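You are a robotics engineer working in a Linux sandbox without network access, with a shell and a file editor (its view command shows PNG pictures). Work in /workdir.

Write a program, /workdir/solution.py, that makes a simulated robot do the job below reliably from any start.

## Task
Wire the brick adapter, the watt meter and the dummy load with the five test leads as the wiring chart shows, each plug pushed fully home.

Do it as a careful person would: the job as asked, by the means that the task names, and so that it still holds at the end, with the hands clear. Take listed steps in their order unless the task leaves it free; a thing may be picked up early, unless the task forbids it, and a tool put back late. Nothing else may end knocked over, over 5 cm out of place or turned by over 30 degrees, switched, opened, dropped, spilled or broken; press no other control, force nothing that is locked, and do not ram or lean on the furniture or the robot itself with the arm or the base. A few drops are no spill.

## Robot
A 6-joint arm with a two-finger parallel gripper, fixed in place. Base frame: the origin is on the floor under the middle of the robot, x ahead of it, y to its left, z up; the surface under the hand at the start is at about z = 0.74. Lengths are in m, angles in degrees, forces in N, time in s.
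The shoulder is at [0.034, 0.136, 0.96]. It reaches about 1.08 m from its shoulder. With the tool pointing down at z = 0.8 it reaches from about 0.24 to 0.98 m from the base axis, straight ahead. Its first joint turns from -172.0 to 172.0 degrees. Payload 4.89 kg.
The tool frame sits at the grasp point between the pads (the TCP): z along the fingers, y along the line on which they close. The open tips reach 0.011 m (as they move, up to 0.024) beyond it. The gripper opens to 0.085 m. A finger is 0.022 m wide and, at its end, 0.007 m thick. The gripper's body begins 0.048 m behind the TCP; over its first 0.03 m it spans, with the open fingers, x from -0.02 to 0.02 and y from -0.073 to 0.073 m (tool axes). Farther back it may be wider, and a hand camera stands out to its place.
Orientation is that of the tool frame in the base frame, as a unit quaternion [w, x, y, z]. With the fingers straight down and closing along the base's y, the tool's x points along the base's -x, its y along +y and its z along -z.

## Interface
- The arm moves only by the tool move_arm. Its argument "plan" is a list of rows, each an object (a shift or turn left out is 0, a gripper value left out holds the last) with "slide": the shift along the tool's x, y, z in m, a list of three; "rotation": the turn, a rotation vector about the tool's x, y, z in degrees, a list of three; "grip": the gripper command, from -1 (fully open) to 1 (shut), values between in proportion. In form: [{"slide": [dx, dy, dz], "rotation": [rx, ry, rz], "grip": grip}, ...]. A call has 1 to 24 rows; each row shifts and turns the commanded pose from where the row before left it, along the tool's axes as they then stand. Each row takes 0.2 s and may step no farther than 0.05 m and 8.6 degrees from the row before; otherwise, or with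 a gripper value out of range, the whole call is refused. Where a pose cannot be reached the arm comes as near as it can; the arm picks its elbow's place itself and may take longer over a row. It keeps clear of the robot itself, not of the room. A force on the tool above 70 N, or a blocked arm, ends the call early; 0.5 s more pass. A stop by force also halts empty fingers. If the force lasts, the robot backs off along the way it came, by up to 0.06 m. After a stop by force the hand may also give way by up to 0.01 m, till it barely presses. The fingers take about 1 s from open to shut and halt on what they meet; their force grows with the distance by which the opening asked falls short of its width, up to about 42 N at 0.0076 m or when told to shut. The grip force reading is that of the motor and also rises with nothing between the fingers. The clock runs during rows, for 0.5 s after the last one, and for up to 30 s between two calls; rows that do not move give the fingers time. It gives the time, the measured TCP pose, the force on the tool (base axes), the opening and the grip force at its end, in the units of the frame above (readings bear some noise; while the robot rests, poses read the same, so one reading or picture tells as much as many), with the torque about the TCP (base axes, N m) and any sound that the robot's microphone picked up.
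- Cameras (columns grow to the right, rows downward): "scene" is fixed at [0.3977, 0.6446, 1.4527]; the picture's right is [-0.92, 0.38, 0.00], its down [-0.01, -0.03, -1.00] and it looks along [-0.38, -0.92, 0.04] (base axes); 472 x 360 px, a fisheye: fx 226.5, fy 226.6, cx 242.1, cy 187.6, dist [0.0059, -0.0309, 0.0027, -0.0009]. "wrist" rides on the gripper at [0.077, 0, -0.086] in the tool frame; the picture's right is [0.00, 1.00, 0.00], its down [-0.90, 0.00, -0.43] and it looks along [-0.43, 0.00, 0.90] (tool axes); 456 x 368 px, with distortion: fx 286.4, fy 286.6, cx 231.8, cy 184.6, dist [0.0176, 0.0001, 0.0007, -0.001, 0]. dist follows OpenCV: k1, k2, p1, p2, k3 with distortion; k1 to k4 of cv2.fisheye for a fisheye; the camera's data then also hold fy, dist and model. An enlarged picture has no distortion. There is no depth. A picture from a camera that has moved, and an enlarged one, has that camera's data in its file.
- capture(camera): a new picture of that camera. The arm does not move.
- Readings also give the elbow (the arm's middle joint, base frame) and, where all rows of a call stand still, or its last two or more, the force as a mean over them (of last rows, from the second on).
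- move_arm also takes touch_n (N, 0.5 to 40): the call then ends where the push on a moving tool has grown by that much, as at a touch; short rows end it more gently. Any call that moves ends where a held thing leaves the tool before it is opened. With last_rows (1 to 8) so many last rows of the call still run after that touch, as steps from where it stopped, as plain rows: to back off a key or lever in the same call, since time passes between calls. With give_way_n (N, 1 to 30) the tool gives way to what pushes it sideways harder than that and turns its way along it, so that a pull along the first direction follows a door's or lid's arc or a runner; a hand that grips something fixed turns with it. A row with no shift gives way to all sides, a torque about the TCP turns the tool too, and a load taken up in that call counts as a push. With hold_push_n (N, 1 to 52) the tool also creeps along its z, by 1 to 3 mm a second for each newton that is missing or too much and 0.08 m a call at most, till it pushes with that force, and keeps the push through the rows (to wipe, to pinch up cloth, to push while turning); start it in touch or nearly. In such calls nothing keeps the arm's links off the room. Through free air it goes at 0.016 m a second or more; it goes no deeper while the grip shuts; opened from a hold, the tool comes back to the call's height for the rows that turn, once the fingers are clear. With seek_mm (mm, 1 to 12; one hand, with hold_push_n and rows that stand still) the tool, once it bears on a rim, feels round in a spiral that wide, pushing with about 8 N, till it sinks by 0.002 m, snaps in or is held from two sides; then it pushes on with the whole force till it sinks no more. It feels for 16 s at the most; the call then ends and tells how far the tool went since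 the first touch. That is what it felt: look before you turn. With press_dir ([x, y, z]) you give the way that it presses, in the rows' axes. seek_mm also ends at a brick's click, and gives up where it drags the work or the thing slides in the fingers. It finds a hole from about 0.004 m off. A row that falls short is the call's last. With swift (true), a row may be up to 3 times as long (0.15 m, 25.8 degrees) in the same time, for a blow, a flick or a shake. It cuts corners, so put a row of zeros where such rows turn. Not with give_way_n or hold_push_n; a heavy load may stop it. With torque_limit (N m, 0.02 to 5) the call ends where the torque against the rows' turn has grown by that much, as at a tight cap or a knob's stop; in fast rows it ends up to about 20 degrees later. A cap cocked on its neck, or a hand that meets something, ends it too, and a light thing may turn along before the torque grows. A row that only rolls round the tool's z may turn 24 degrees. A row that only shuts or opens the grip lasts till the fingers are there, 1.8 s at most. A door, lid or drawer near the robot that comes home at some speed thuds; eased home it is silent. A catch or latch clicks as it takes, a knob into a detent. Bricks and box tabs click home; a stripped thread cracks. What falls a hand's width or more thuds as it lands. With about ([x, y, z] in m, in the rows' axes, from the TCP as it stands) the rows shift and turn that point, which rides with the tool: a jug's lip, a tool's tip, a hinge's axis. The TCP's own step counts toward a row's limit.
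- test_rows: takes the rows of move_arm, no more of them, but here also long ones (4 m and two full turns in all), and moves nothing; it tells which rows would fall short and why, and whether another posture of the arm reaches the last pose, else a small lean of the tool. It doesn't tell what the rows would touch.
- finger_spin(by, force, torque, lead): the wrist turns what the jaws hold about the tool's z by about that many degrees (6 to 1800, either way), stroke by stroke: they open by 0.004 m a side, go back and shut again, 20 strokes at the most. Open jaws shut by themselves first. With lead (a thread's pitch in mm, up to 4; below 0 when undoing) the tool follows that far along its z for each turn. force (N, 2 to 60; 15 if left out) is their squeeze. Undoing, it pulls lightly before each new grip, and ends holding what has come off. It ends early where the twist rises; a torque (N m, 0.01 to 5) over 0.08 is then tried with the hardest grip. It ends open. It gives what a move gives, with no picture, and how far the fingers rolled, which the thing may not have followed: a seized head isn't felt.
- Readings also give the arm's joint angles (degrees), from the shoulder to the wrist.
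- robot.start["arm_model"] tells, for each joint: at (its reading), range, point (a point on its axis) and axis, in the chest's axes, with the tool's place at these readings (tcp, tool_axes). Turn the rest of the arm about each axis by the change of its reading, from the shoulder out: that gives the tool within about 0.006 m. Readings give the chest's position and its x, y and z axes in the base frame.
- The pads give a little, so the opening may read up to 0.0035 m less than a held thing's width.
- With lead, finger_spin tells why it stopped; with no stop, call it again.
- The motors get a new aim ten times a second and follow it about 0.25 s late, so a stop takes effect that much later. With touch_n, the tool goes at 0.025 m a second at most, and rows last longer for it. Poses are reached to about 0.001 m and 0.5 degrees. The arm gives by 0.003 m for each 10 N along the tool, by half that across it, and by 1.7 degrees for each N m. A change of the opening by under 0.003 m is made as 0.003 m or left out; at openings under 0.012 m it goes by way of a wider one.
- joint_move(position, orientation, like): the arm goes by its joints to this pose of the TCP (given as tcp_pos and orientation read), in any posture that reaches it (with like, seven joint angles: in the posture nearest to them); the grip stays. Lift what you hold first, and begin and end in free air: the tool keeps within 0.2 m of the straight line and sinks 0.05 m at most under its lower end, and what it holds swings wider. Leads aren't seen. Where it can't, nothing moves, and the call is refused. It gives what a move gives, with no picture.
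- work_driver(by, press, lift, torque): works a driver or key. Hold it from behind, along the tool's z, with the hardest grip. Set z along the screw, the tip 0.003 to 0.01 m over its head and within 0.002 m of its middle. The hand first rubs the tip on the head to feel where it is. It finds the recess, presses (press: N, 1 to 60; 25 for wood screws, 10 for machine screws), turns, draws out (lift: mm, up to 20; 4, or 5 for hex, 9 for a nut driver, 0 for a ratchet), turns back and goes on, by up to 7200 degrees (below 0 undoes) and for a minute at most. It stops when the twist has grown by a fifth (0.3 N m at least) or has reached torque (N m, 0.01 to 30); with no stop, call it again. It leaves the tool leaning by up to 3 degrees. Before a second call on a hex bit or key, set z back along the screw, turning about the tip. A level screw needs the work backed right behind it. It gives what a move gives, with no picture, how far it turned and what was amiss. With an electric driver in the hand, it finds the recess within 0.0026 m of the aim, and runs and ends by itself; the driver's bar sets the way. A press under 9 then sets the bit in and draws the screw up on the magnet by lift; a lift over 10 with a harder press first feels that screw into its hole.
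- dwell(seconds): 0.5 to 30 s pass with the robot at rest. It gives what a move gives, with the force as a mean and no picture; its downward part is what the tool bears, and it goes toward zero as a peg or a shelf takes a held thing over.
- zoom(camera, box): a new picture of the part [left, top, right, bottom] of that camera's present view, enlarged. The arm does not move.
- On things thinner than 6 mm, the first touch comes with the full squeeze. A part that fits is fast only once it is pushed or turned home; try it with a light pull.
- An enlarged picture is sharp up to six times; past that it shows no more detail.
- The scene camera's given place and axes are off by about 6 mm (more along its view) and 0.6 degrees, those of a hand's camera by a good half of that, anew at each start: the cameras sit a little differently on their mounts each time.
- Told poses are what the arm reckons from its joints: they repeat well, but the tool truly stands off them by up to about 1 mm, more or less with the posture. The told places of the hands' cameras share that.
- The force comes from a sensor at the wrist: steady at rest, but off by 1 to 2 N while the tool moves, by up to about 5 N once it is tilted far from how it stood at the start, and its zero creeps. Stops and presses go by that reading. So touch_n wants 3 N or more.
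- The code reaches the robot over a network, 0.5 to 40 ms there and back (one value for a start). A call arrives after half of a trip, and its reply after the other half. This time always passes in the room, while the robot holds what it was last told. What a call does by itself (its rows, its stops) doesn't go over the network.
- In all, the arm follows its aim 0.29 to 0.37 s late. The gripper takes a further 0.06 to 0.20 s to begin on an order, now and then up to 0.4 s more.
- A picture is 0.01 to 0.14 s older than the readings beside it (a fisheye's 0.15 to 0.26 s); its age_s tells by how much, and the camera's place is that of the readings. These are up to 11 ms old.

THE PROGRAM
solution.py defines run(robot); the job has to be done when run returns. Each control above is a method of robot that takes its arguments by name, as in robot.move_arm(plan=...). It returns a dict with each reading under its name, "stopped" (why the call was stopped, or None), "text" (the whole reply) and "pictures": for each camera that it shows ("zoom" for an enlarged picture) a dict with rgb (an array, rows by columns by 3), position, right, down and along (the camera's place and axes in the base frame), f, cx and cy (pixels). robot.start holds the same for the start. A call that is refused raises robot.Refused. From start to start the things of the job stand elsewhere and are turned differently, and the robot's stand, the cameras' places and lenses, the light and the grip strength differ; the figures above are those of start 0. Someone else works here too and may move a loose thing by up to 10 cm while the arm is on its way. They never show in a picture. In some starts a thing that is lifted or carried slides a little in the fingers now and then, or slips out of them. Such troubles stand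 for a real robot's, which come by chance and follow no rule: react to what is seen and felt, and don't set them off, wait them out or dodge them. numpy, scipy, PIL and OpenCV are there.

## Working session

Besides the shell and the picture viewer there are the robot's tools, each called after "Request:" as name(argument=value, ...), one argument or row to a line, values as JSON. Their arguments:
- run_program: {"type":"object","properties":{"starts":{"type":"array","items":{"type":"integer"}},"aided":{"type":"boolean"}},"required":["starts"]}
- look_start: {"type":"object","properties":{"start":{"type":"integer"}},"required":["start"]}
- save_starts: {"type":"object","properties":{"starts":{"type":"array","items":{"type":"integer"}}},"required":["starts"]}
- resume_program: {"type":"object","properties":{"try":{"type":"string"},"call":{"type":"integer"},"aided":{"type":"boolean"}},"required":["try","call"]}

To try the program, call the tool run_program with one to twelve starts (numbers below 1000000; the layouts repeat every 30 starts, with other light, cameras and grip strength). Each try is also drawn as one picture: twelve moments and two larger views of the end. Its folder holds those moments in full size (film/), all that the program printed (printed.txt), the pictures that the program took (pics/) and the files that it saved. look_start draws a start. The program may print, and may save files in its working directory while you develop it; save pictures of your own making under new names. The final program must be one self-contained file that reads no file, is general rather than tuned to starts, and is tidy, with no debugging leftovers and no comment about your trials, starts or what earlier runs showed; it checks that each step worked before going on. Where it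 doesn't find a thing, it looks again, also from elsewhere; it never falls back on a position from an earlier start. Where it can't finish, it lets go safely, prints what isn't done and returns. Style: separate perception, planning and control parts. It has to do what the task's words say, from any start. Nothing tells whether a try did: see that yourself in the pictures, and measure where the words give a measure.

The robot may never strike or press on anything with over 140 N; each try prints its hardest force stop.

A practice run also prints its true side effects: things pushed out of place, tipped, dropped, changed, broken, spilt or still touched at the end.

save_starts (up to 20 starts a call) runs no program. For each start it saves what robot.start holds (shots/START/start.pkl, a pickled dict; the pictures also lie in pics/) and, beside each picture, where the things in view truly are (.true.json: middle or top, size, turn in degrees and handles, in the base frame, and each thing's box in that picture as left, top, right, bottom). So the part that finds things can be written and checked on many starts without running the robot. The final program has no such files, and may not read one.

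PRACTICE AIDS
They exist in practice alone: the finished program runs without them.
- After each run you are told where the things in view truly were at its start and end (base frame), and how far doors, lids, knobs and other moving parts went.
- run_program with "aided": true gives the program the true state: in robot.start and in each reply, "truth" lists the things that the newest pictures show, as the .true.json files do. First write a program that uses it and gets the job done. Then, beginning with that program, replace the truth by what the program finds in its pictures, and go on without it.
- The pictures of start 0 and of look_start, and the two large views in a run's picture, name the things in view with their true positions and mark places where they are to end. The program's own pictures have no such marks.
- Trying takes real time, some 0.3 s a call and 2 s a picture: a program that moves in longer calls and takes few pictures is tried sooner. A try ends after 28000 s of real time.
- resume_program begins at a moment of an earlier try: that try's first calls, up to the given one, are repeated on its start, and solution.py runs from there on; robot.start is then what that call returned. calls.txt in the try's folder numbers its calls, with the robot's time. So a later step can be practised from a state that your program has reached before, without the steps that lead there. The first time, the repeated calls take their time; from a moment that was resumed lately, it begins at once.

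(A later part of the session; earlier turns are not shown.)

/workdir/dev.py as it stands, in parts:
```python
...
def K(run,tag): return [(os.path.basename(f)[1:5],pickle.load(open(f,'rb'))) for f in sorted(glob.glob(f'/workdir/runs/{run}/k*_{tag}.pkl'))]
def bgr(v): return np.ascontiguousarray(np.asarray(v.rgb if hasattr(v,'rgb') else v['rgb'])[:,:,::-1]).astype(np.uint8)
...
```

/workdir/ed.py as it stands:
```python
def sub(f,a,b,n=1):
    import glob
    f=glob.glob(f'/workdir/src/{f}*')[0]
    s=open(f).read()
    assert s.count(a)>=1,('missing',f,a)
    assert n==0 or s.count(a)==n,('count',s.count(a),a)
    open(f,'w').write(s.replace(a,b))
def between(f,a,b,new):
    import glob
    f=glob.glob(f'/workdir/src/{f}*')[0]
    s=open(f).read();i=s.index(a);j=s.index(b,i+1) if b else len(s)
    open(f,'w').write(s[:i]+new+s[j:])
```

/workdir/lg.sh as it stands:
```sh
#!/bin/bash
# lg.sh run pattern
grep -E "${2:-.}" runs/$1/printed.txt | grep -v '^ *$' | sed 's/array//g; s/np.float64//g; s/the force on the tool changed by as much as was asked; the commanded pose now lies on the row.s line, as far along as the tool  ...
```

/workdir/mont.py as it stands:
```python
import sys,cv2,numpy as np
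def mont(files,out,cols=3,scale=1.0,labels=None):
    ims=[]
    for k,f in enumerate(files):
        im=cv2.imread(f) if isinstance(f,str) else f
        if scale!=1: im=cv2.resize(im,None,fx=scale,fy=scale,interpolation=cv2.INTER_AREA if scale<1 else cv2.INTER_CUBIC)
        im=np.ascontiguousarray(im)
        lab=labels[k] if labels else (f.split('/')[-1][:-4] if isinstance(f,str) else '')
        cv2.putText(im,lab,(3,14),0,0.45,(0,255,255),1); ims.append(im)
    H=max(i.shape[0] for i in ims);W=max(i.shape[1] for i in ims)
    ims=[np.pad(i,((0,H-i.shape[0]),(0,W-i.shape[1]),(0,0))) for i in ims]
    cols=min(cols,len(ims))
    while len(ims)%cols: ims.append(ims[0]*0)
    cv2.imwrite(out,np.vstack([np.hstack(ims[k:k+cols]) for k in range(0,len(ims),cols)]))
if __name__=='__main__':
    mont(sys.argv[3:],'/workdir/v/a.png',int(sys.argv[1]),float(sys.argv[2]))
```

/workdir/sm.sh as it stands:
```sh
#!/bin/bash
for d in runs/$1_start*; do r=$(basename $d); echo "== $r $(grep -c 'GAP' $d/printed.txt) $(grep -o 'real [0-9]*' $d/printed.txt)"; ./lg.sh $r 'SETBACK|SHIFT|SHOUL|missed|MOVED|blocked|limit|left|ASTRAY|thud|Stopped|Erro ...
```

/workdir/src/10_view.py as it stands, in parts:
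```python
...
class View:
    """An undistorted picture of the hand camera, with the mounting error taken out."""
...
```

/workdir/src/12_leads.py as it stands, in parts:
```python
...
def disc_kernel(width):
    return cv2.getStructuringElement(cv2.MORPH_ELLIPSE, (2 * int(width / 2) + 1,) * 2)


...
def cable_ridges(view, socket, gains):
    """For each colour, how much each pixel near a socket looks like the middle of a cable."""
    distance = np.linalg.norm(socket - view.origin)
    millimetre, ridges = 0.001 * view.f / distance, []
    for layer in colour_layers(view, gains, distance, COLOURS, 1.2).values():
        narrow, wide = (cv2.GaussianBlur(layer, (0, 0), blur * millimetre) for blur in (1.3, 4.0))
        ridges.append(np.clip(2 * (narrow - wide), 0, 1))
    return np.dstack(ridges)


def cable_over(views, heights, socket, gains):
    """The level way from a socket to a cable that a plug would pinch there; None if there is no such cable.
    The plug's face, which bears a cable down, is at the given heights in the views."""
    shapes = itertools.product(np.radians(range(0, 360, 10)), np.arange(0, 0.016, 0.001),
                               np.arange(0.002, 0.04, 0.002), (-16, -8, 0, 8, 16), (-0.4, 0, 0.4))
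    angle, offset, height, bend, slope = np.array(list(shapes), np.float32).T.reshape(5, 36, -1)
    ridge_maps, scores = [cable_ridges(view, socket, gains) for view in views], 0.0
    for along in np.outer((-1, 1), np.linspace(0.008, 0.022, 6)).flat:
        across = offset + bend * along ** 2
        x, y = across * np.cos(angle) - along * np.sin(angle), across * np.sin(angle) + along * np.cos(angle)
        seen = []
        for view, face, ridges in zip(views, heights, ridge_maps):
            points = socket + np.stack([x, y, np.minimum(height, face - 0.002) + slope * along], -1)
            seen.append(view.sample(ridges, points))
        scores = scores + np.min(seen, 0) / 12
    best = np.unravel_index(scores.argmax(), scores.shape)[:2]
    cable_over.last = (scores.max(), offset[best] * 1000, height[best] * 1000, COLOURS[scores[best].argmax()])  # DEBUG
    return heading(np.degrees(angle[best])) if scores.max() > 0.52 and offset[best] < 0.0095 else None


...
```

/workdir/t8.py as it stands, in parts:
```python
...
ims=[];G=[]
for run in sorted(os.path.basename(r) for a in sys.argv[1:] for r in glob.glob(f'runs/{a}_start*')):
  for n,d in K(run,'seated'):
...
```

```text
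truly, at the start (base frame, m): red test lead middle [0.768, 0.26, 0.743]; red banana plug middle [0.581, 0.26, 0.746], turned 90.0 degrees; black test lead middle [0.744, 0.186, 0.743]; black banana plug middle [0.557, 0.188, 0.746], turned 89.0 degrees; orange test lead middle [0.838, 0.342, 0.743]; blue test lead middle [0.799, 0.224, 0.743]; blue banana plug middle [0.612, 0.224, 0.746], turned 90.0 degrees; green test lead middle [0.725, 0.309, 0.743]; green banana plug middle [0.912, 0.301, 0.746], turned 88.0 degrees; green banana plug middle [0.539, 0.317, 0.746], turned 87.0 degrees; dummy load middle [0.597, 0.07, 0.765], turned -175.0 degrees; wiring chart middle [0.817, -0.146, 0.873], turned 176.0 degrees; watt meter middle [0.783, 0.086, 0.764], turned -175.0 degrees
truly, at the end (base frame, m): red test lead middle [0.937, 0.081, 0.883]; red banana plug middle [0.99, 0.119, 0.803], turned 90.0 degrees; red banana plug middle [0.851, 0.113, 0.801], turned 104.0 degrees; black test lead middle [0.906, 0.084, 0.824]; black banana plug middle [0.955, 0.117, 0.803], turned 79.0 degrees; black banana plug middle [0.816, 0.111, 0.801], turned 112.0 degrees; orange test lead middle [0.682, 0.106, 0.834]; orange banana plug middle [0.781, 0.107, 0.801], turned 73.0 degrees; blue test lead middle [0.705, 0.095, 0.835]; blue banana plug middle [0.746, 0.104, 0.801], turned 74.0 degrees; green test lead middle [0.693, 0.063, 0.882]; green banana plug middle [0.711, 0.101, 0.801], turned 117.0 degrees; green banana plug middle [0.629, 0.106, 0.803], turned 75.0 degrees; watt meter middle [0.783, 0.086, 0.764], turned -175.0 degrees; brick adapter middle [0.974, 0.096, 0.765], turned -176.0 degrees; dummy load middle [0.597, 0.07, 0.765], turned -175.0 degrees
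                                                                                                                                                                                                                                                                                                                                                                                                                                                                                                                                                                                                                                                                                                                                                                                                                                                                                                                                                                                                                                                                                                                                                                                                                                                                                                                                                                                                                                                                                                                                                                                                                                                                                                                                                                                                                                                                                                                                                                                                                                                                                                                                                                                                                                                                                                                                                                                                                                                                                                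                                                              
[726 775s] real 962.5553 cpu 84.9563

start 23: the program ran to its end; ended at 769 s after 722 calls; force stops 0; side effects: none; picture: runs/017_start23/film.png
truly, at the start (base frame, m): red test lead middle [0.768, 0.26, 0.743]; red banana plug middle [0.955, 0.26, 0.746], turned 90.0 degrees; red banana plug middle [0.581, 0.26, 0.746], turned 90.0 degrees; black test lead middle [0.78, 0.188, 0.743]; black banana plug middle [0.967, 0.188, 0.746], turned 90.0 degrees; black banana plug middle [0.593, 0.188, 0.746], turned 90.0 degrees; orange test lead middle [0.863, 0.354, 0.743]; orange banana plug middle [1.05, 0.349, 0.746], turned 89.0 degrees; blue test lead middle [0.874, 0.238, 0.743]; blue banana plug middle [1.061, 0.245, 0.746], turned 92.0 degrees; blue banana plug middle [0.687, 0.23, 0.746], turned 92.0 degrees; green test lead middle [0.742, 0.313, 0.743]; green banana plug middle [0.929, 0.311, 0.746], turned 89.0 degrees; green banana plug middle [0.555, 0.316, 0.746], turned 89.0 degrees; wiring chart middle [0.727, -0.128, 0.873], turned -174.0 degrees
truly, at the end (base frame, m): red test lead middle [0.933, 0.079, 0.883]; red banana plug middle [0.984, 0.119, 0.803], turned 88.0 degrees; red banana plug middle [0.846, 0.107, 0.801], turned 106.0 degrees; black test lead middle [0.85, 0.103, 0.826]; black banana plug middle [0.949, 0.124, 0.803], turned -56.0 degrees; black banana plug middle [0.811, 0.102, 0.801], turned 20.0 degrees; orange test lead middle [0.677, 0.094, 0.877]; orange banana plug middle [0.777, 0.098, 0.801], turned 110.0 degrees; orange banana plug middle [0.557, 0.123, 0.803], turned 98.0 degrees; blue test lead middle [0.696, 0.094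, 0.849]; blue banana plug middle [0.742, 0.093, 0.801], turned 110.0 degrees; blue banana plug middle [0.591, 0.126, 0.803], turned 77.0 degrees; green test lead middle [0.71, 0.097, 0.824]; green banana plug middle [0.626, 0.129, 0.803], turned 63.0 degrees; green banana plug middle [0.707, 0.088, 0.801], turned 89.0 degrees; watt meter middle [0.78, 0.076, 0.764], turned -172.0 degrees
                                                                                                                                                                                                                                                                                                                                                                                                                                                                                                                                                                                                                                                                                                                                                                                                                                                                                                                                                                                                                                                                                                                                                                                                                                                                                                                                                                                                                                                                                                                                                                                                                                                                                                                                                                                                                                                                                                                                                                                                                                                                                        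                                                                                                                                                                                                                                                                                                                                                                                                                                                                      
[722 769s] real 932.4883 cpu 88.9539

start 25: the program ran to its end; ended at 844 s after 759 calls; force stops 0; side effects: none; picture: runs/017_start25/film.png
truly, at the start (base frame, m): red test lead middle [0.699, 0.25, 0.744]; red banana plug middle [0.874, 0.296, 0.749], turned 120.0 degrees; red banana plug middle [0.513, 0.245, 0.746], turned 93.0 degrees; black test lead middle [0.78, 0.188, 0.743]; black banana plug middle [0.967, 0.188, 0.746], turned 90.0 degrees; black banana plug middle [0.593, 0.188, 0.746], turned 90.0 degrees; orange test lead middle [0.841, 0.344, 0.743]; orange banana plug middle [1.027, 0.349, 0.746], turned 91.0 degrees; orange banana plug middle [0.654, 0.34, 0.746], turned 91.0 degrees; blue test lead middle [0.818, 0.25, 0.744]; blue banana plug middle [0.634, 0.22, 0.746], turned 100.0 degrees; green test lead middle [0.805, 0.301, 0.743]; green banana plug middle [0.992, 0.303, 0.746], turned 91.0 degrees; green banana plug middle [0.618, 0.298, 0.746], turned 91.0 degrees; wiring chart middle [0.746, -0.105, 0.873], turned 179.0 degrees; dummy load middle [0.587, 0.094, 0.765], turned -179.0 degrees
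truly, at the end (base frame, m): red test lead middle [0.925, 0.047, 0.847]; red banana plug middle [0.989, 0.1, 0.803], turned 65.0 degrees; red banana plug middle [0.853, 0.103, 0.801], turned 80.0 degrees; black test lead middle [0.856, 0.098, 0.829]; black banana plug middle [0.819, 0.108, 0.801], turned 159.0 degrees; black banana plug middle [0.955, 0.103, 0.803], turned 172.0 degrees; orange test lead middle [0.675, 0.087, 0.844]; orange banana plug middle [0.784, 0.112, 0.801], turned 105.0 degrees; orange banana plug middle [0.552, 0.127, 0.803], turned 103.0 degrees; blue test lead middle [0.688, 0.13, 0.825]; blue banana plug middle [0.749, 0.117, 0.801], turned 14.0 degrees; blue banana plug middle [0.587, 0.127, 0.803], turned 150.0 degrees; green test lead middle [0.679, 0.069, 0.835]; green banana plug middle [0.715, 0.121, 0.801], turned 61.0 degrees; green banana plug middle [0.622, 0.128, 0.803], turned 98.0 degrees; watt meter middle [0.781, 0.09, 0.764], turned 173.0 degrees
                                                                                                                                                                                                                                                                                                                                                                                                                                                                                                                                                                                                                                                                                                                                                                                                                                                                                                                                                                                                                                                                                                                                                                                                                                                                                                                                                                                                                                            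                                                                                                                                                                                                                                                                                                                                                                                                                                                                                                                                                                                                                                                                                                                                                                                                                                                                                                                                                                                                                                                                                                                 
[759 844s] real 1154.2086 cpu 96.5613

start 26: the program ran to its end; ended at 724 s after 695 calls; force stops 0; side effects: none; picture: runs/017_start26/film.png
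truly, at the start (base frame, m): red test lead middle [0.768, 0.26, 0.743]; red banana plug middle [0.955, 0.26, 0.746], turned 90.0 degrees; red banana plug middle [0.581, 0.26, 0.746], turned 90.0 degrees; black test lead middle [0.78, 0.188, 0.743]; black banana plug middle [0.967, 0.188, 0.746], turned 90.0 degrees; black banana plug middle [0.593, 0.188, 0.746], turned 90.0 degrees; orange test lead middle [0.7, 0.352, 0.743]; orange banana plug middle [0.887, 0.351, 0.746], turned 90.0 degrees; orange banana plug middle [0.513, 0.353, 0.746], turned 90.0 degrees; blue test lead middle [0.872, 0.241, 0.743]; blue banana plug middle [1.058, 0.262, 0.746], turned 96.0 degrees; blue banana plug middle [0.687, 0.221, 0.746], turned 96.0 degrees; green test lead middle [0.69, 0.225, 0.745]; green banana plug middle [0.86, 0.298, 0.746], turned 113.0 degrees; green banana plug middle [0.51, 0.211, 0.746], turned 79.0 degrees; dummy load middle [0.578, 0.074, 0.765], turned -178.0 degrees
truly, at the end (base frame, m): red test lead middle [0.933, 0.077, 0.877]; red banana plug middle [0.983, 0.128, 0.803], turned 95.0 degrees; red banana plug middle [0.844, 0.106, 0.801], turned 87.0 degrees; black test lead middle [0.893, 0.075, 0.871]; black banana plug middle [0.948, 0.129, 0.803], turned 130.0 degrees; black banana plug middle [0.81, 0.113, 0.801], turned 62.0 degrees; orange test lead middle [0.669, 0.096, 0.875]; orange banana plug middle [0.776, 0.12, 0.801], turned 111.0 degrees; orange banana plug middle [0.542, 0.105, 0.803], turned 95.0 degrees; blue test lead middle [0.683, 0.12, 0.824]; blue banana plug middle [0.742, 0.127, 0.801], turned 66.0 degrees; blue banana plug middle [0.577, 0.107, 0.803], turned 105.0 degrees; green test lead middle [0.661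, 0.07, 0.872]; green banana plug middle [0.612, 0.108, 0.803], turned -66.0 degrees; green banana plug middle [0.707, 0.134, 0.801], turned -53.0 degrees; watt meter middle [0.771, 0.099, 0.764], turned 168.0 degrees
                                                                                                                                                                                                                                                                                                                                                                                                                                                                                                                                                                                                                                                                                                                                                                                                                                                                                                                                                                                                                                                                                                                                                                                                                                                                                                                                                                                                                                                                                                                                                                                                                                                                                                                                                                                                                                                                                                                                                                                                                                                                                                                                                                                                                                                                      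                                                                                                                                                                                                                                                                                        
[695 724s] real 921.7462 cpu 83.9507

start 27: the program ran to its end; ended at 754 s after 723 calls; force stops 0; side effects: none; picture: runs/017_start27/film.png
truly, at the start (base frame, m): red test lead middle [0.768, 0.21, 0.743]; red banana plug middle [0.955, 0.21, 0.746], turned 90.0 degrees; red banana plug middle [0.581, 0.21, 0.746], turned 90.0 degrees; black test lead middle [0.691, 0.148, 0.743]; black banana plug middle [0.877, 0.133, 0.746], turned 86.0 degrees; black banana plug middle [0.504, 0.163, 0.746], turned 85.0 degrees; orange test lead middle [0.737, 0.312, 0.743]; orange banana plug middle [0.924, 0.307, 0.746], turned 88.0 degrees; orange banana plug middle [0.551, 0.318, 0.746], turned 88.0 degrees; blue test lead middle [0.8, 0.126, 0.743]; blue banana plug middle [0.987, 0.128, 0.746], turned 90.0 degrees; blue banana plug middle [0.613, 0.125, 0.746], turned 90.0 degrees; green test lead middle [0.755, 0.256, 0.743]; green banana plug middle [0.942, 0.247, 0.746], turned 87.0 degrees; green banana plug middle [0.568, 0.265, 0.746], turned 87.0 degrees; dummy load middle [0.576, 0.02, 0.765], turned 174.0 degrees
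truly, at the end (base frame, m): red test lead middle [0.907, 0.01, 0.87]; red banana plug middle [0.969, 0.044, 0.803], turned 34.0 degrees; red banana plug middle [0.843, 0.073, 0.801], turned 99.0 degrees; black test lead middle [0.883, 0.029, 0.824]; black banana plug middle [0.935, 0.05, 0.803], turned 69.0 degrees; black banana plug middle [0.809, 0.072, 0.801], turned 107.0 degrees; orange test lead middle [0.669, 0.03, 0.853]; orange banana plug middle [0.774, 0.071, 0.801], turned 71.0 degrees; orange banana plug middle [0.544, 0.057, 0.803], turned 96.0 degrees; blue test lead middle [0.678, 0.053, 0.826]; blue banana plug middle [0.579, 0.053, 0.803], turned -73.0 degrees; blue banana plug middle [0.739, 0.069, 0.801], turned 13.0 degrees; green test lead middle [0.677, 0.004, 0.844]; green banana plug middle [0.704, 0.068, 0.801], turned 70.0 degrees; green banana plug middle [0.614, 0.049, 0.803], turned 94.0 degrees; watt meter middle [0.774, 0.049, 0.764], turned -178.0 degrees
                                                                                                                                                                                                                                                                                                                                                                                                                                                                                                                                                                                                                                                                                                                                                                                                                                                                                                                                                                                                                                                                                                                                                                                                                                                                                                                                                                                                                                              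                                                                                                                                                                                                                                                                                                                                                                                                                                                                                                                                                                                                                                                                                                                                                                                                                                                                                                                                                                                                                                                                                                                
[723 754s] real 965.2245 cpu 84.5601

start 28: the program ran to its end; ended at 705 s after 689 calls; force stops 0; side effects: none; picture: runs/017_start28/film.png
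truly, at the start (base frame, m): red test lead middle [0.668, 0.21, 0.743]; red banana plug middle [0.855, 0.21, 0.746], turned 91.0 degrees; red banana plug middle [0.481, 0.21, 0.746], turned 90.0 degrees; black test lead middle [0.7, 0.132, 0.743]; black banana plug middle [0.887, 0.127, 0.746], turned 88.0 degrees; black banana plug middle [0.513, 0.138, 0.746], turned 88.0 degrees; orange test lead middle [0.666, 0.314, 0.743]; orange banana plug middle [0.853, 0.307, 0.746], turned 88.0 degrees; orange banana plug middle [0.479, 0.32, 0.746], turned 88.0 degrees; blue test lead middle [0.791, 0.175, 0.745]; blue banana plug middle [0.608, 0.184, 0.746], turned 98.0 degrees; green test lead middle [0.681, 0.162, 0.743]; green banana plug middle [0.862, 0.197, 0.746], turned 106.0 degrees; green banana plug middle [0.498, 0.178, 0.746], turned 78.0 degrees; dummy load middle [0.477, 0.043, 0.765], turned -178.0 degrees
truly, at the end (base frame, m): red test lead middle [0.81, 0.014, 0.875]; red banana plug middle [0.879, 0.04, 0.803], turned 62.0 degrees; red banana plug middle [0.743, 0.08, 0.801], turned 64.0 degrees; black test lead middle [0.805, 0.045, 0.829]; black banana plug middle [0.709, 0.077, 0.801], turned 28.0 degrees; black banana plug middle [0.844, 0.037, 0.803], turned 56.0 degrees; orange test lead middle [0.572, 0.073, 0.843]; orange banana plug middle [0.674, 0.074, 0.801], turned -3.0 degrees; blue test lead middle [0.57, 0.039, 0.882]; blue banana plug middle [0.639, 0.071, 0.801], turned 63.0 degrees; green test lead middle [0.598, 0.066, 0.823]; brick adapter middle [0.863, 0.017, 0.765], turned -176.0 degrees; watt meter middle [0.676, 0.052, 0.764], turned -175.0 degrees; shoulder key middle [1.1, 0.127, 0.747], turned 180.0 degrees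; rumble motor middle [1.11, 0.055, 0.752], turned 180.0 degrees; cross key middle [1.195, 0.2, 0.749], turned 180.0 degrees
                                                                                                                                                                                                                                                                                                                                                                                                                                                                                                                                                                                                                                                                                                                                                                                                                                                                                                                                                                                                                                                                                                                                                                                                                                                                                                                                                                                                                                                                                                                                                                                                                                                                                                                                                                                                                                                                                                                                                                                                                                                                                                                                                                                                                                                                                                                                                                   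                                                                                                                                                                                           
[689 705s] real 929.2119 cpu 87.0222

start 29: the program ran to its end; ended at 803 s after 759 calls; force stops 1, the hardest at 70 N; side effects: none; picture: runs/017_start29/film.png
truly, at the start (base frame, m): red test lead middle [0.775, 0.261, 0.743]; red banana plug middle [0.962, 0.265, 0.746], turned 91.0 degrees; red banana plug middle [0.588, 0.258, 0.746], turned 91.0 degrees; black test lead middle [0.78, 0.188, 0.743]; black banana plug middle [0.967, 0.188, 0.746], turned 90.0 degrees; black banana plug middle [0.593, 0.188, 0.746], turned 90.0 degrees; orange test lead middle [0.872, 0.346, 0.743]; orange banana plug middle [1.059, 0.328, 0.746], turned 85.0 degrees; orange banana plug middle [0.686, 0.364, 0.746], turned 85.0 degrees; blue test lead middle [0.908, 0.213, 0.743]; blue banana plug middle [0.722, 0.23, 0.746], turned 85.0 degrees; green test lead middle [0.718, 0.299, 0.743]; green banana plug middle [0.905, 0.305, 0.746], turned 92.0 degrees; green banana plug middle [0.532, 0.292, 0.746], turned 92.0 degrees; dummy load middle [0.588, 0.093, 0.765], turned -178.0 degrees; watt meter middle [0.781, 0.092, 0.764], turned -174.0 degrees
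truly, at the end (base frame, m): red test lead middle [0.931, 0.073, 0.873]; red banana plug middle [0.986, 0.113, 0.803], turned 95.0 degrees; red banana plug middle [0.848, 0.121, 0.801], turned 104.0 degrees; black test lead middle [0.781, 0.187, 0.743]; black banana plug middle [0.968, 0.188, 0.746], turned 90.0 degrees; black banana plug middle [0.594, 0.181, 0.746], turned 94.0 degrees; orange test lead middle [0.675, 0.089, 0.862]; orange banana plug middle [0.779, 0.114, 0.801], turned 108.0 degrees; blue test lead middle [0.69, 0.108, 0.83]; blue banana plug middle [0.744, 0.111, 0.801], turned 109.0 degrees; green test lead middle [0.708, 0.112, 0.823]; brick adapter middle [0.964, 0.095, 0.765], turned 168.0 degrees; watt meter middle [0.781, 0.092, 0.764], turned -174.0 degrees; wiring chart middle [0.858, -0.14, 0.873], turned 176.0 degrees; rumble motor middle [1.21, 0.105, 0.752], turned 180.0 degrees; shoulder key middle [1.2, 0.177, 0.747], turned 180.0 degrees
                                                                                                                                                                                                                                                                                                                                                                                                                                                                                                                                                                                                                                                                                                                                                                                                                                                                                                                                                                                                                                                                                                                                                                                                                                                                                                                                                                                                                                                             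                                                                                                                                                                                                                                                                                                                                                                                                                                                                                                                                                                                                                                                                                                                                                                                                                                                                                                                                                                                                                                                                                                 
[759 803s] real 971.9976 cpu 97.7256
```

```bash
cd /workdir && ./sm.sh 017 150 22; grep -h -A0 'BRUSH\|Not done' runs/017_*/printed.txt | cut -c1-200
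```

```text
== 017_start14 20 real 1098
[114 113s] SHIFT [0.9073 0.27 0.7642] [114. -9. 0.] [0.6559 0.2416 0.7624] [139. -0. 0.]
[123 124s] SETBACK the fingers met something beside the red plug
[139 138s] SHIFT [0.9081 0.2686 0.7634] [115. -3. 0.] [0.6559 0.2416 0.7627] [139. -0. 0.]
[146 147s] SETBACK the fingers met something beside the red plug
== 017_start16 20 real 1032
[187 197s] stop: row 6: the held thing left the tool [0.6225, 0.2821, 0.8867] [-0.1, -0.6, 0.6]
[187 197s] SETBACK the arm did not get there: row 6: the held thing left the tool
[524 578s] SHIFT [0.6525 0.3173 0.7652] [111. -35. 0.] [0.5907 0.3308 0.7649] [131. -25. 0.]
== 017_start17 20 real 979
== 017_start18 20 real 995
== 017_start19 20 real 1035
[59 57s] heard thud
[59 57s] stop: row 12: the held thing left the tool [0.6204, 0.1463, 1.0114] [1.5, -0.1, 3.2]
[59 57s] SETBACK the arm did not get there: row 12: the held thing left the tool
[88 102s] heard thud
[88 102s] stop: row 9: the held thing left the tool [0.9246, 0.2177, 0.9364] [-1.5, 0.2, -3.1]
[88 102s] SETBACK the arm did not get there: row 9: the held thing left the tool
[627 703s] stop: row 6: the held thing left the tool [0.5291, 0.142, 0.8827] [1.4, -0.3, 2.6]
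[627 703s] SETBACK the arm did not get there: row 6: the held thing left the tool
== 017_start22 21 real 962
== 017_start23 20 real 932
[554 588s] SHIFT [0.5939 0.1968 0.7682] [180. -1. 18.] [0.5817 0.2863 0.7679] [161. 0. 18.]
== 017_start25 20 real 1154
== 017_start26 20 real 921
== 017_start27 20 real 965
== 017_start28 20 real 929
== 017_start29 8 real 971
[118 115s] SHIFT [0.7579 0.3104 0.764 ] [138. -2. 0.] [0.6606 0.2623 0.7635] [143. -0. 0.]
[614 644s] SHIFT [0.5942 0.1956 0.7681] [180. -1. 18.] [0.623 0.2702 0.768 ] [161. 0. 18.]
[626 660s] stop: row 2: the force on the tool passed its limit at 70 N (the readings are from after the stop) [0.5945, 0.1959, 0.7732] [-1.6, 2.4, 3.8
[626 660s] SETBACK the arm did not get there: row 2: the force on the tool passed its limit at 70 N (the readings are from after the stop)
[643 677s] SHIFT [0.5941 0.1931 0.7681] [180. -1. 18.] [0.623 0.2702 0.7679] [161. 0. 18.]
[654 691s] stop: row 3: the held thing left the tool [0.594, 0.1935, 0.7944] [0.1, 0.2, -1.5]
[654 691s] SETBACK the arm did not get there: row 3: the held thing left the tool
[671 709s] SETBACK the hand cannot get at the black plug
[686 723s] SHIFT [0.5943 0.192 0.7682] [181. -1. 18.] [0.6228 0.2702 0.7679] [162. 0. 18.]
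[698 739s] stop: row 3: the held thing left the tool [0.5941, 0.192, 0.7979] [0.1, 0.7, -2.0]
[698 739s] SETBACK the arm did not get there: row 3: the held thing left the tool
[715 755s] SETBACK the hand cannot get at the black plug
[730 769s] SHIFT [0.5943 0.19 0.7682] [183. -1. 18.] [0.6227 0.2703 0.7679] [164. 0. 18.]
[742 786s] stop: row 3: the held thing left the tool [0.5941, 0.1897, 0.7977] [0.0, 0.7, -1.8]
[742 786s] SETBACK the arm did not get there: row 3: the held thing left the tool
[759 803s] SETBACK the hand cannot get at the black plug
Stopped, since the hand cannot get at the black plug.
[509 538s] BRUSH [17.3 46.2  2.2] [-0.8 -0.1  0.4]
[511 542s] BRUSH [ -5.2 -14.7   1.4] [-0.5  0.   0.2]
--
[520 554s] BRUSH [27.6 75.5  1.5] [-1.  -0.4  0.7]
[522 558s] BRUSH [ -5.  -14.    1.4] [-0.6 -0.1  0.3]
--
[531 570s] BRUSH [27.7 73.9  0.6] [-0.5 -0.8  0.6]
[533 574s] BRUSH [ -4.3 -14.8   0.7] [-0.1  0.7  0.8]
--
[664 716s] BRUSH [16.8 47.3  2.2] [ 0.7 -0.7  1.1]
[666 720s] BRUSH [ -5.1 -13.8   1.2] [-0.5 -0.5  1.1]
--
[675 731s] BRUSH [27.5 74.5  1. ] [ 0.4 -1.3  1. ]
[677 736s] BRUSH [ -4.8 -14.2   1.5] [ 0.5 -0.6  0.9]
--
[686 748s] BRUSH [28.2 75.   2.1] [-0.2 -0.2  0.3]
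[688 752s] BRUSH [ -4.2 -15.1   1. ] [0.1 0.5 0.6]
--
[328 352s] BRUSH [-7.5 48.7  0.8] [ 0.3  0.2 -1.2]
[330 356s] BRUSH [  2.9 -14.6   1.3] [-0.3  1.5 -0.8]
--
[339 368s] BRUSH [-14.7  78.    2.7] [ 0.5  0.4 -0.7]
[341 373s] BRUSH [  2.4 -15.    1.3] [-0.7  1.5 -1.3]
--
[204 216s] BRUSH [ 0.4 50.2  1.7] [-0.5  0.3 -4.5]
[206 219s] BRUSH [  0.5 -14.8   1.5] [-0.3  0.8 -4.3]
--
[215 232s] BRUSH [ 0.2 79.   0.7] [-0.9  0.2 -4.8]
[217 236s] BRUSH [  0.6 -16.    0.7] [-1.1  0.6 -4.9]
--
[226 248s] BRUSH [ 0.8 80.   1.4] [-0.4  0.5 -5. ]
[228 253s] BRUSH [  0.2 -15.1   1.6] [-0.5  1.1 -4.6]
--
[586 627s] BRUSH [ 0.8 50.1  1. ] [-0.6  0.3 -0.4]
[588 631s] BRUSH [  0.1 -14.4   0.5] [-0.2  1.1 -0.7]
--
[597 643s] BRUSH [-0.6 79.7  2.3] [-0.3  1.  -0.4]
[599 648s] BRUSH [ -0.7 -14.8   1.7] [-0.4  0.9 -0.8]
--
[608 660s] BRUSH [ 0.  79.4  1.3] [-0.4  0.4 -1. ]
[610 665s] BRUSH [ -0.5 -14.8   1.2] [-0.3  1.1 -0.3]
--
[334 358s] BRUSH [ 9.6 48.   1.4] [1.8 2.9 1. ]
[336 361s] BRUSH [ -1.2 -15.2   1.6] [1.9 3.7 0.9]
--
[345 373s] BRUSH [14.1 78.2  0.7] [0.9 3.  1. ]
[347 378s] BRUSH [ -2.1 -15.7   0.8] [1.3 3.5 1.6]
--
[356 390s] BRUSH [15.8 79.   0.1] [1.6 3.1 1.3]
[358 394s] BRUSH [ -1.5 -14.7   0.8] [1.5 3.6 1.2]
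--
[421 462s] BRUSH [-33.   38.5   1.7] [-0.6  0.1  0.3]
[423 466s] BRUSH [13.8 -3.2  1.2] [-1.3  0.7 -0.1]
--
[497 550s] BRUSH [ 9.4 48.5  1.5] [1.4 2.9 0.8]
[499 554s] BRUSH [ -1.4 -15.1   1.5] [1.5 3.8 0.6]
--
[507 564s] BRUSH [13.6 78.9 -0. ] [1.3 2.9 0.8]
[509 569s] BRUSH [ -2.3 -14.6   0.3] [1.9 3.8 0.8]
--
[518 581s] BRUSH [15.  78.   1.2] [1.9 2.8 1. ]
[520 586s] BRUSH [ -1.2 -15.6   1.5] [1.8 3.9 0.6]
--
[206 218s] BRUSH [ 8.4 49.1  1.4] [ 0.3  1.8 -1.9]
[208 221s] BRUSH [ -2.9 -14.1   1.6] [ 0.3  1.2 -0.6]
--
[217 233s] BRUSH [12.8 78.3  1.2] [ 0.7  0.9 -1.9]
[219 238s] BRUSH [ -2.7 -15.7   1.3] [ 0.3  1.5 -1.3]
--
[228 249s] BRUSH [13.3 78.7  1.7] [ 0.5  1.2 -2. ]
[230 254s] BRUSH [ -3.3 -15.    1.1] [ 0.   1.5 -1.8]
--
[489 512s] BRUSH [16.4 47.5  0.5] [-1.1  0.3 -3.5]
[491 516s] BRUSH [ -5.6 -13.1   0.6] [-0.4  1.2 -3.3]
--
[500 527s] BRUSH [27.4 75.3  0.1] [-1.1  0.  -3.6]
[502 531s] BRUSH [ -5.6 -14.    0.9] [ 0.4  0.8 -3.3]
--
[509 541s] BRUSH [26.2 75.7  0.3] [-0.3  0.6 -3.4]
[511 545s] BRUSH [ -5.2 -13.2   0.8] [-0.1  0.8 -3.8]
--
Not done: the black lead is not in IN - of the watt meter; the black lead is not in GND of the brick adapter.
```

```bash
cd /workdir; cat > t7.py <<'E'
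from dev import *
ims=[];N=0;t=time.time();sc=[]
for run in sorted(os.path.basename(r) for a in sys.argv[1:] for r in glob.glob(f'runs/{a}_start*')):
  last=-99
  for n,d in K(run,'cable'):
    rep=int(n)-last<15;last=int(n)
    if rep: continue
    N+=1;vs=[View(p,d['mount']) for p in d['V']]
    r=cable_over(vs,(.06,.022),d['S'],d['g']);L=cable_over.last;sc.append(L[0])
    ims.append((-L[0],cv2.putText(np.vstack([cv2.resize(bgr(v),None,fx=.3,fy=.3,interpolation=cv2.INTER_AREA) for v in vs]),f"{run[9:]}:{n[1:]} {L[0]:.2f} d{L[1]:.0f}h{L[2]:.0f}{L[3][:3]}",(0,12),0,.36,(255,0,255))))
print(N,np.percentile(sc,[25,50,75,90]),(time.time()-t)/N)
ims=[b for a,b in sorted(ims,key=lambda x:x[0])][:27]
while len(ims)%9: ims.append(0*ims[0])
cv2.imwrite('v/a.png',np.vstack([np.hstack(ims[i:i+9]) for i in range(0,len(ims),9)]))
E
python3 t7.py 017
```

```text
118 [0.3659 0.4046 0.5203 0.65  ] 0.6286096552671012
```

View /workdir/v/a.png

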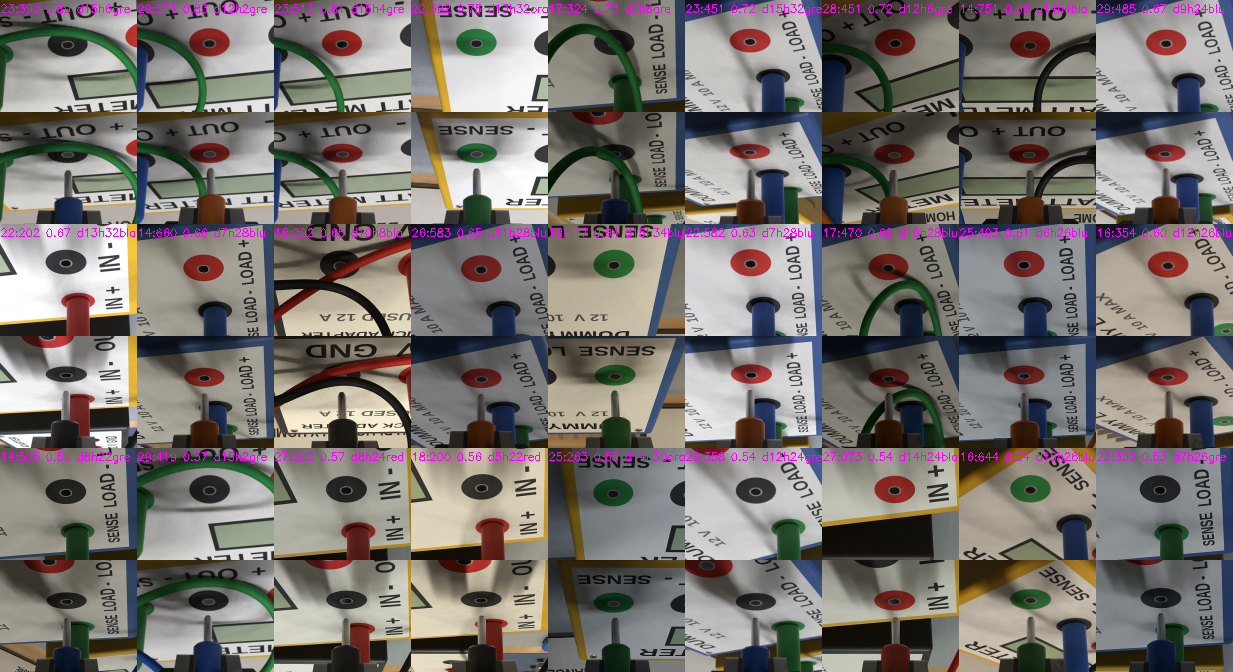

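```bash
cd /workdir && python3 - <<'E'
from ed import *
sub('12_','''        narrow, wide = (cv2.GaussianBlur(layer, (0, 0), blur * millimetre) for blur in (1.3, 4.0))
''','''        slender = cv2.morphologyEx(layer, cv2.MORPH_TOPHAT, disc_kernel(7.5 * millimetre))
        narrow, wide = (cv2.GaussianBlur(slender, (0, 0), blur * millimetre) for blur in (1.3, 4.0))
''')
sub('12_','''    ridge_maps, scores = [cable_ridges(view, socket, gains) for view in views], 0.0
''','''    ridge_maps, scores = [cable_ridges(view, socket, gains) for view in views], -0.2 * (height[..., None] > 0.021)
''')
sub('12_','scores.max() > 0.52 and','scores.max() > 0.5 and')
E
python3 t7.py 017; ./lg.sh 017_start17 'cable|BRUSH' | sed -n 5,12p; ./lg.sh 017_start29 '.' 170 | awk -F'[[ ]' '$2>=606 && $2<=656'; python3 mont.py 2 1.3 $(ls runs/017_start29/o06[02]*.jpg | head -1) $(ls runs/017_start14/o01*.jpg | head -1) && mv v/a.png v/b.png; python3 t7.py 017
```

```text
118 [0.3299 0.3733 0.4056 0.4717] 1.0820749088869257
[324 346s] cable (np.float32(0.72890943), np.float32(5.0), np.float32(8.0), 'green')
[328 352s] BRUSH [-7.5 48.7 0.8] [ 0.3 0.2 -1.2]
[330 356s] BRUSH [ 2.9 -14.6 1.3] [-0.3 1.5 -0.8]
[335 360s] cable (np.float32(0.7393483), np.float32(5.0), np.float32(8.0), 'green')
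[339 368s] BRUSH [-14.7 78. 2.7] [ 0.5 0.4 -0.7]
[341 373s] BRUSH [ 2.4 -15. 1.3] [-0.7 1.5 -1.3]
[346 377s] cable (np.float32(0.7555982), np.float32(11.0), np.float32(2.0), 'green')
[405 437s] cable (np.float32(0.39904305), np.float32(1.0), np.float32(10.0), 'black')
[608 635s] box dummy load (0.7279914617538452, (2.1281460349304826), [0.5849603910791664, 0.12743423295785888, 0.789824427536495]) (0.7280222177505493, (2.128146034930482
[608 635s] black [([0.964, 0.188], 0, 0.91), ([0.592, 0.188], 180, 0.85)]
[614 644s] located black [0.5944 0.1885 0.7428] 180 -0.5 0.62 ('err', ([ 0.0006, -0.0005, 0.0032]), 90.0, 90)
[614 644s] SHIFT [0.5942 0.1956 0.7681] [180. -1. 18.] [0.623 0.2702 0.768 ] [161. 0. 18.]
[623 657s] stop: row 5: [0.5945, 0.1958, 0.7678] [0.4, 0.7, -1.1]
[624 658s] down [180. -1. 18.] [ 0.3 0.2 -0.2]
[625 659s] gripped 0.0095 42.0
[626 660s] stop: row 2: the force on the tool passed its limit at 70 N (the readings are from after the stop) [0.5945, 0.1959, 0.7732] [-1.6, 2.4, 3.8]
[626 660s] SETBACK the arm did not get there: row 2: the force on the tool passed its limit at 70 N (the readings are from after the stop)
[637 668s] box dummy load (0.7308833599090576, (2.1281460349304826), [0.5859597013514766, 0.12747136757318472, 0.789824427536495]) (0.7309138774871826, (2.128146034930482
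[637 668s] black [([0.965, 0.188], 0, 0.92), ([0.593, 0.186], 180, 0.86)]
[643 677s] located black [0.5945 0.186 0.7439] -180 -0.8 0.64 ('err', ([0.0005, 0.0001, 0.0022]), 90.0, 90)
[643 677s] SHIFT [0.5941 0.1931 0.7681] [180. -1. 18.] [0.623 0.2702 0.7679] [161. 0. 18.]
[651 688s] stop: row 5: [0.5938, 0.1937, 0.768] [0.5, 0.2, -1.0]
[652 689s] down [180. -1. 18.] [-0.3 0.6 -0.1]
[653 691s] gripped 0.0095 43.0
[654 691s] stop: row 3: the held thing left the tool [0.594, 0.1935, 0.7944] [0.1, 0.2, -1.5]
[654 691s] SETBACK the arm did not get there: row 3: the held thing left the tool
118 [0.3299 0.3733 0.4056 0.4717] 1.0417048789687076
```

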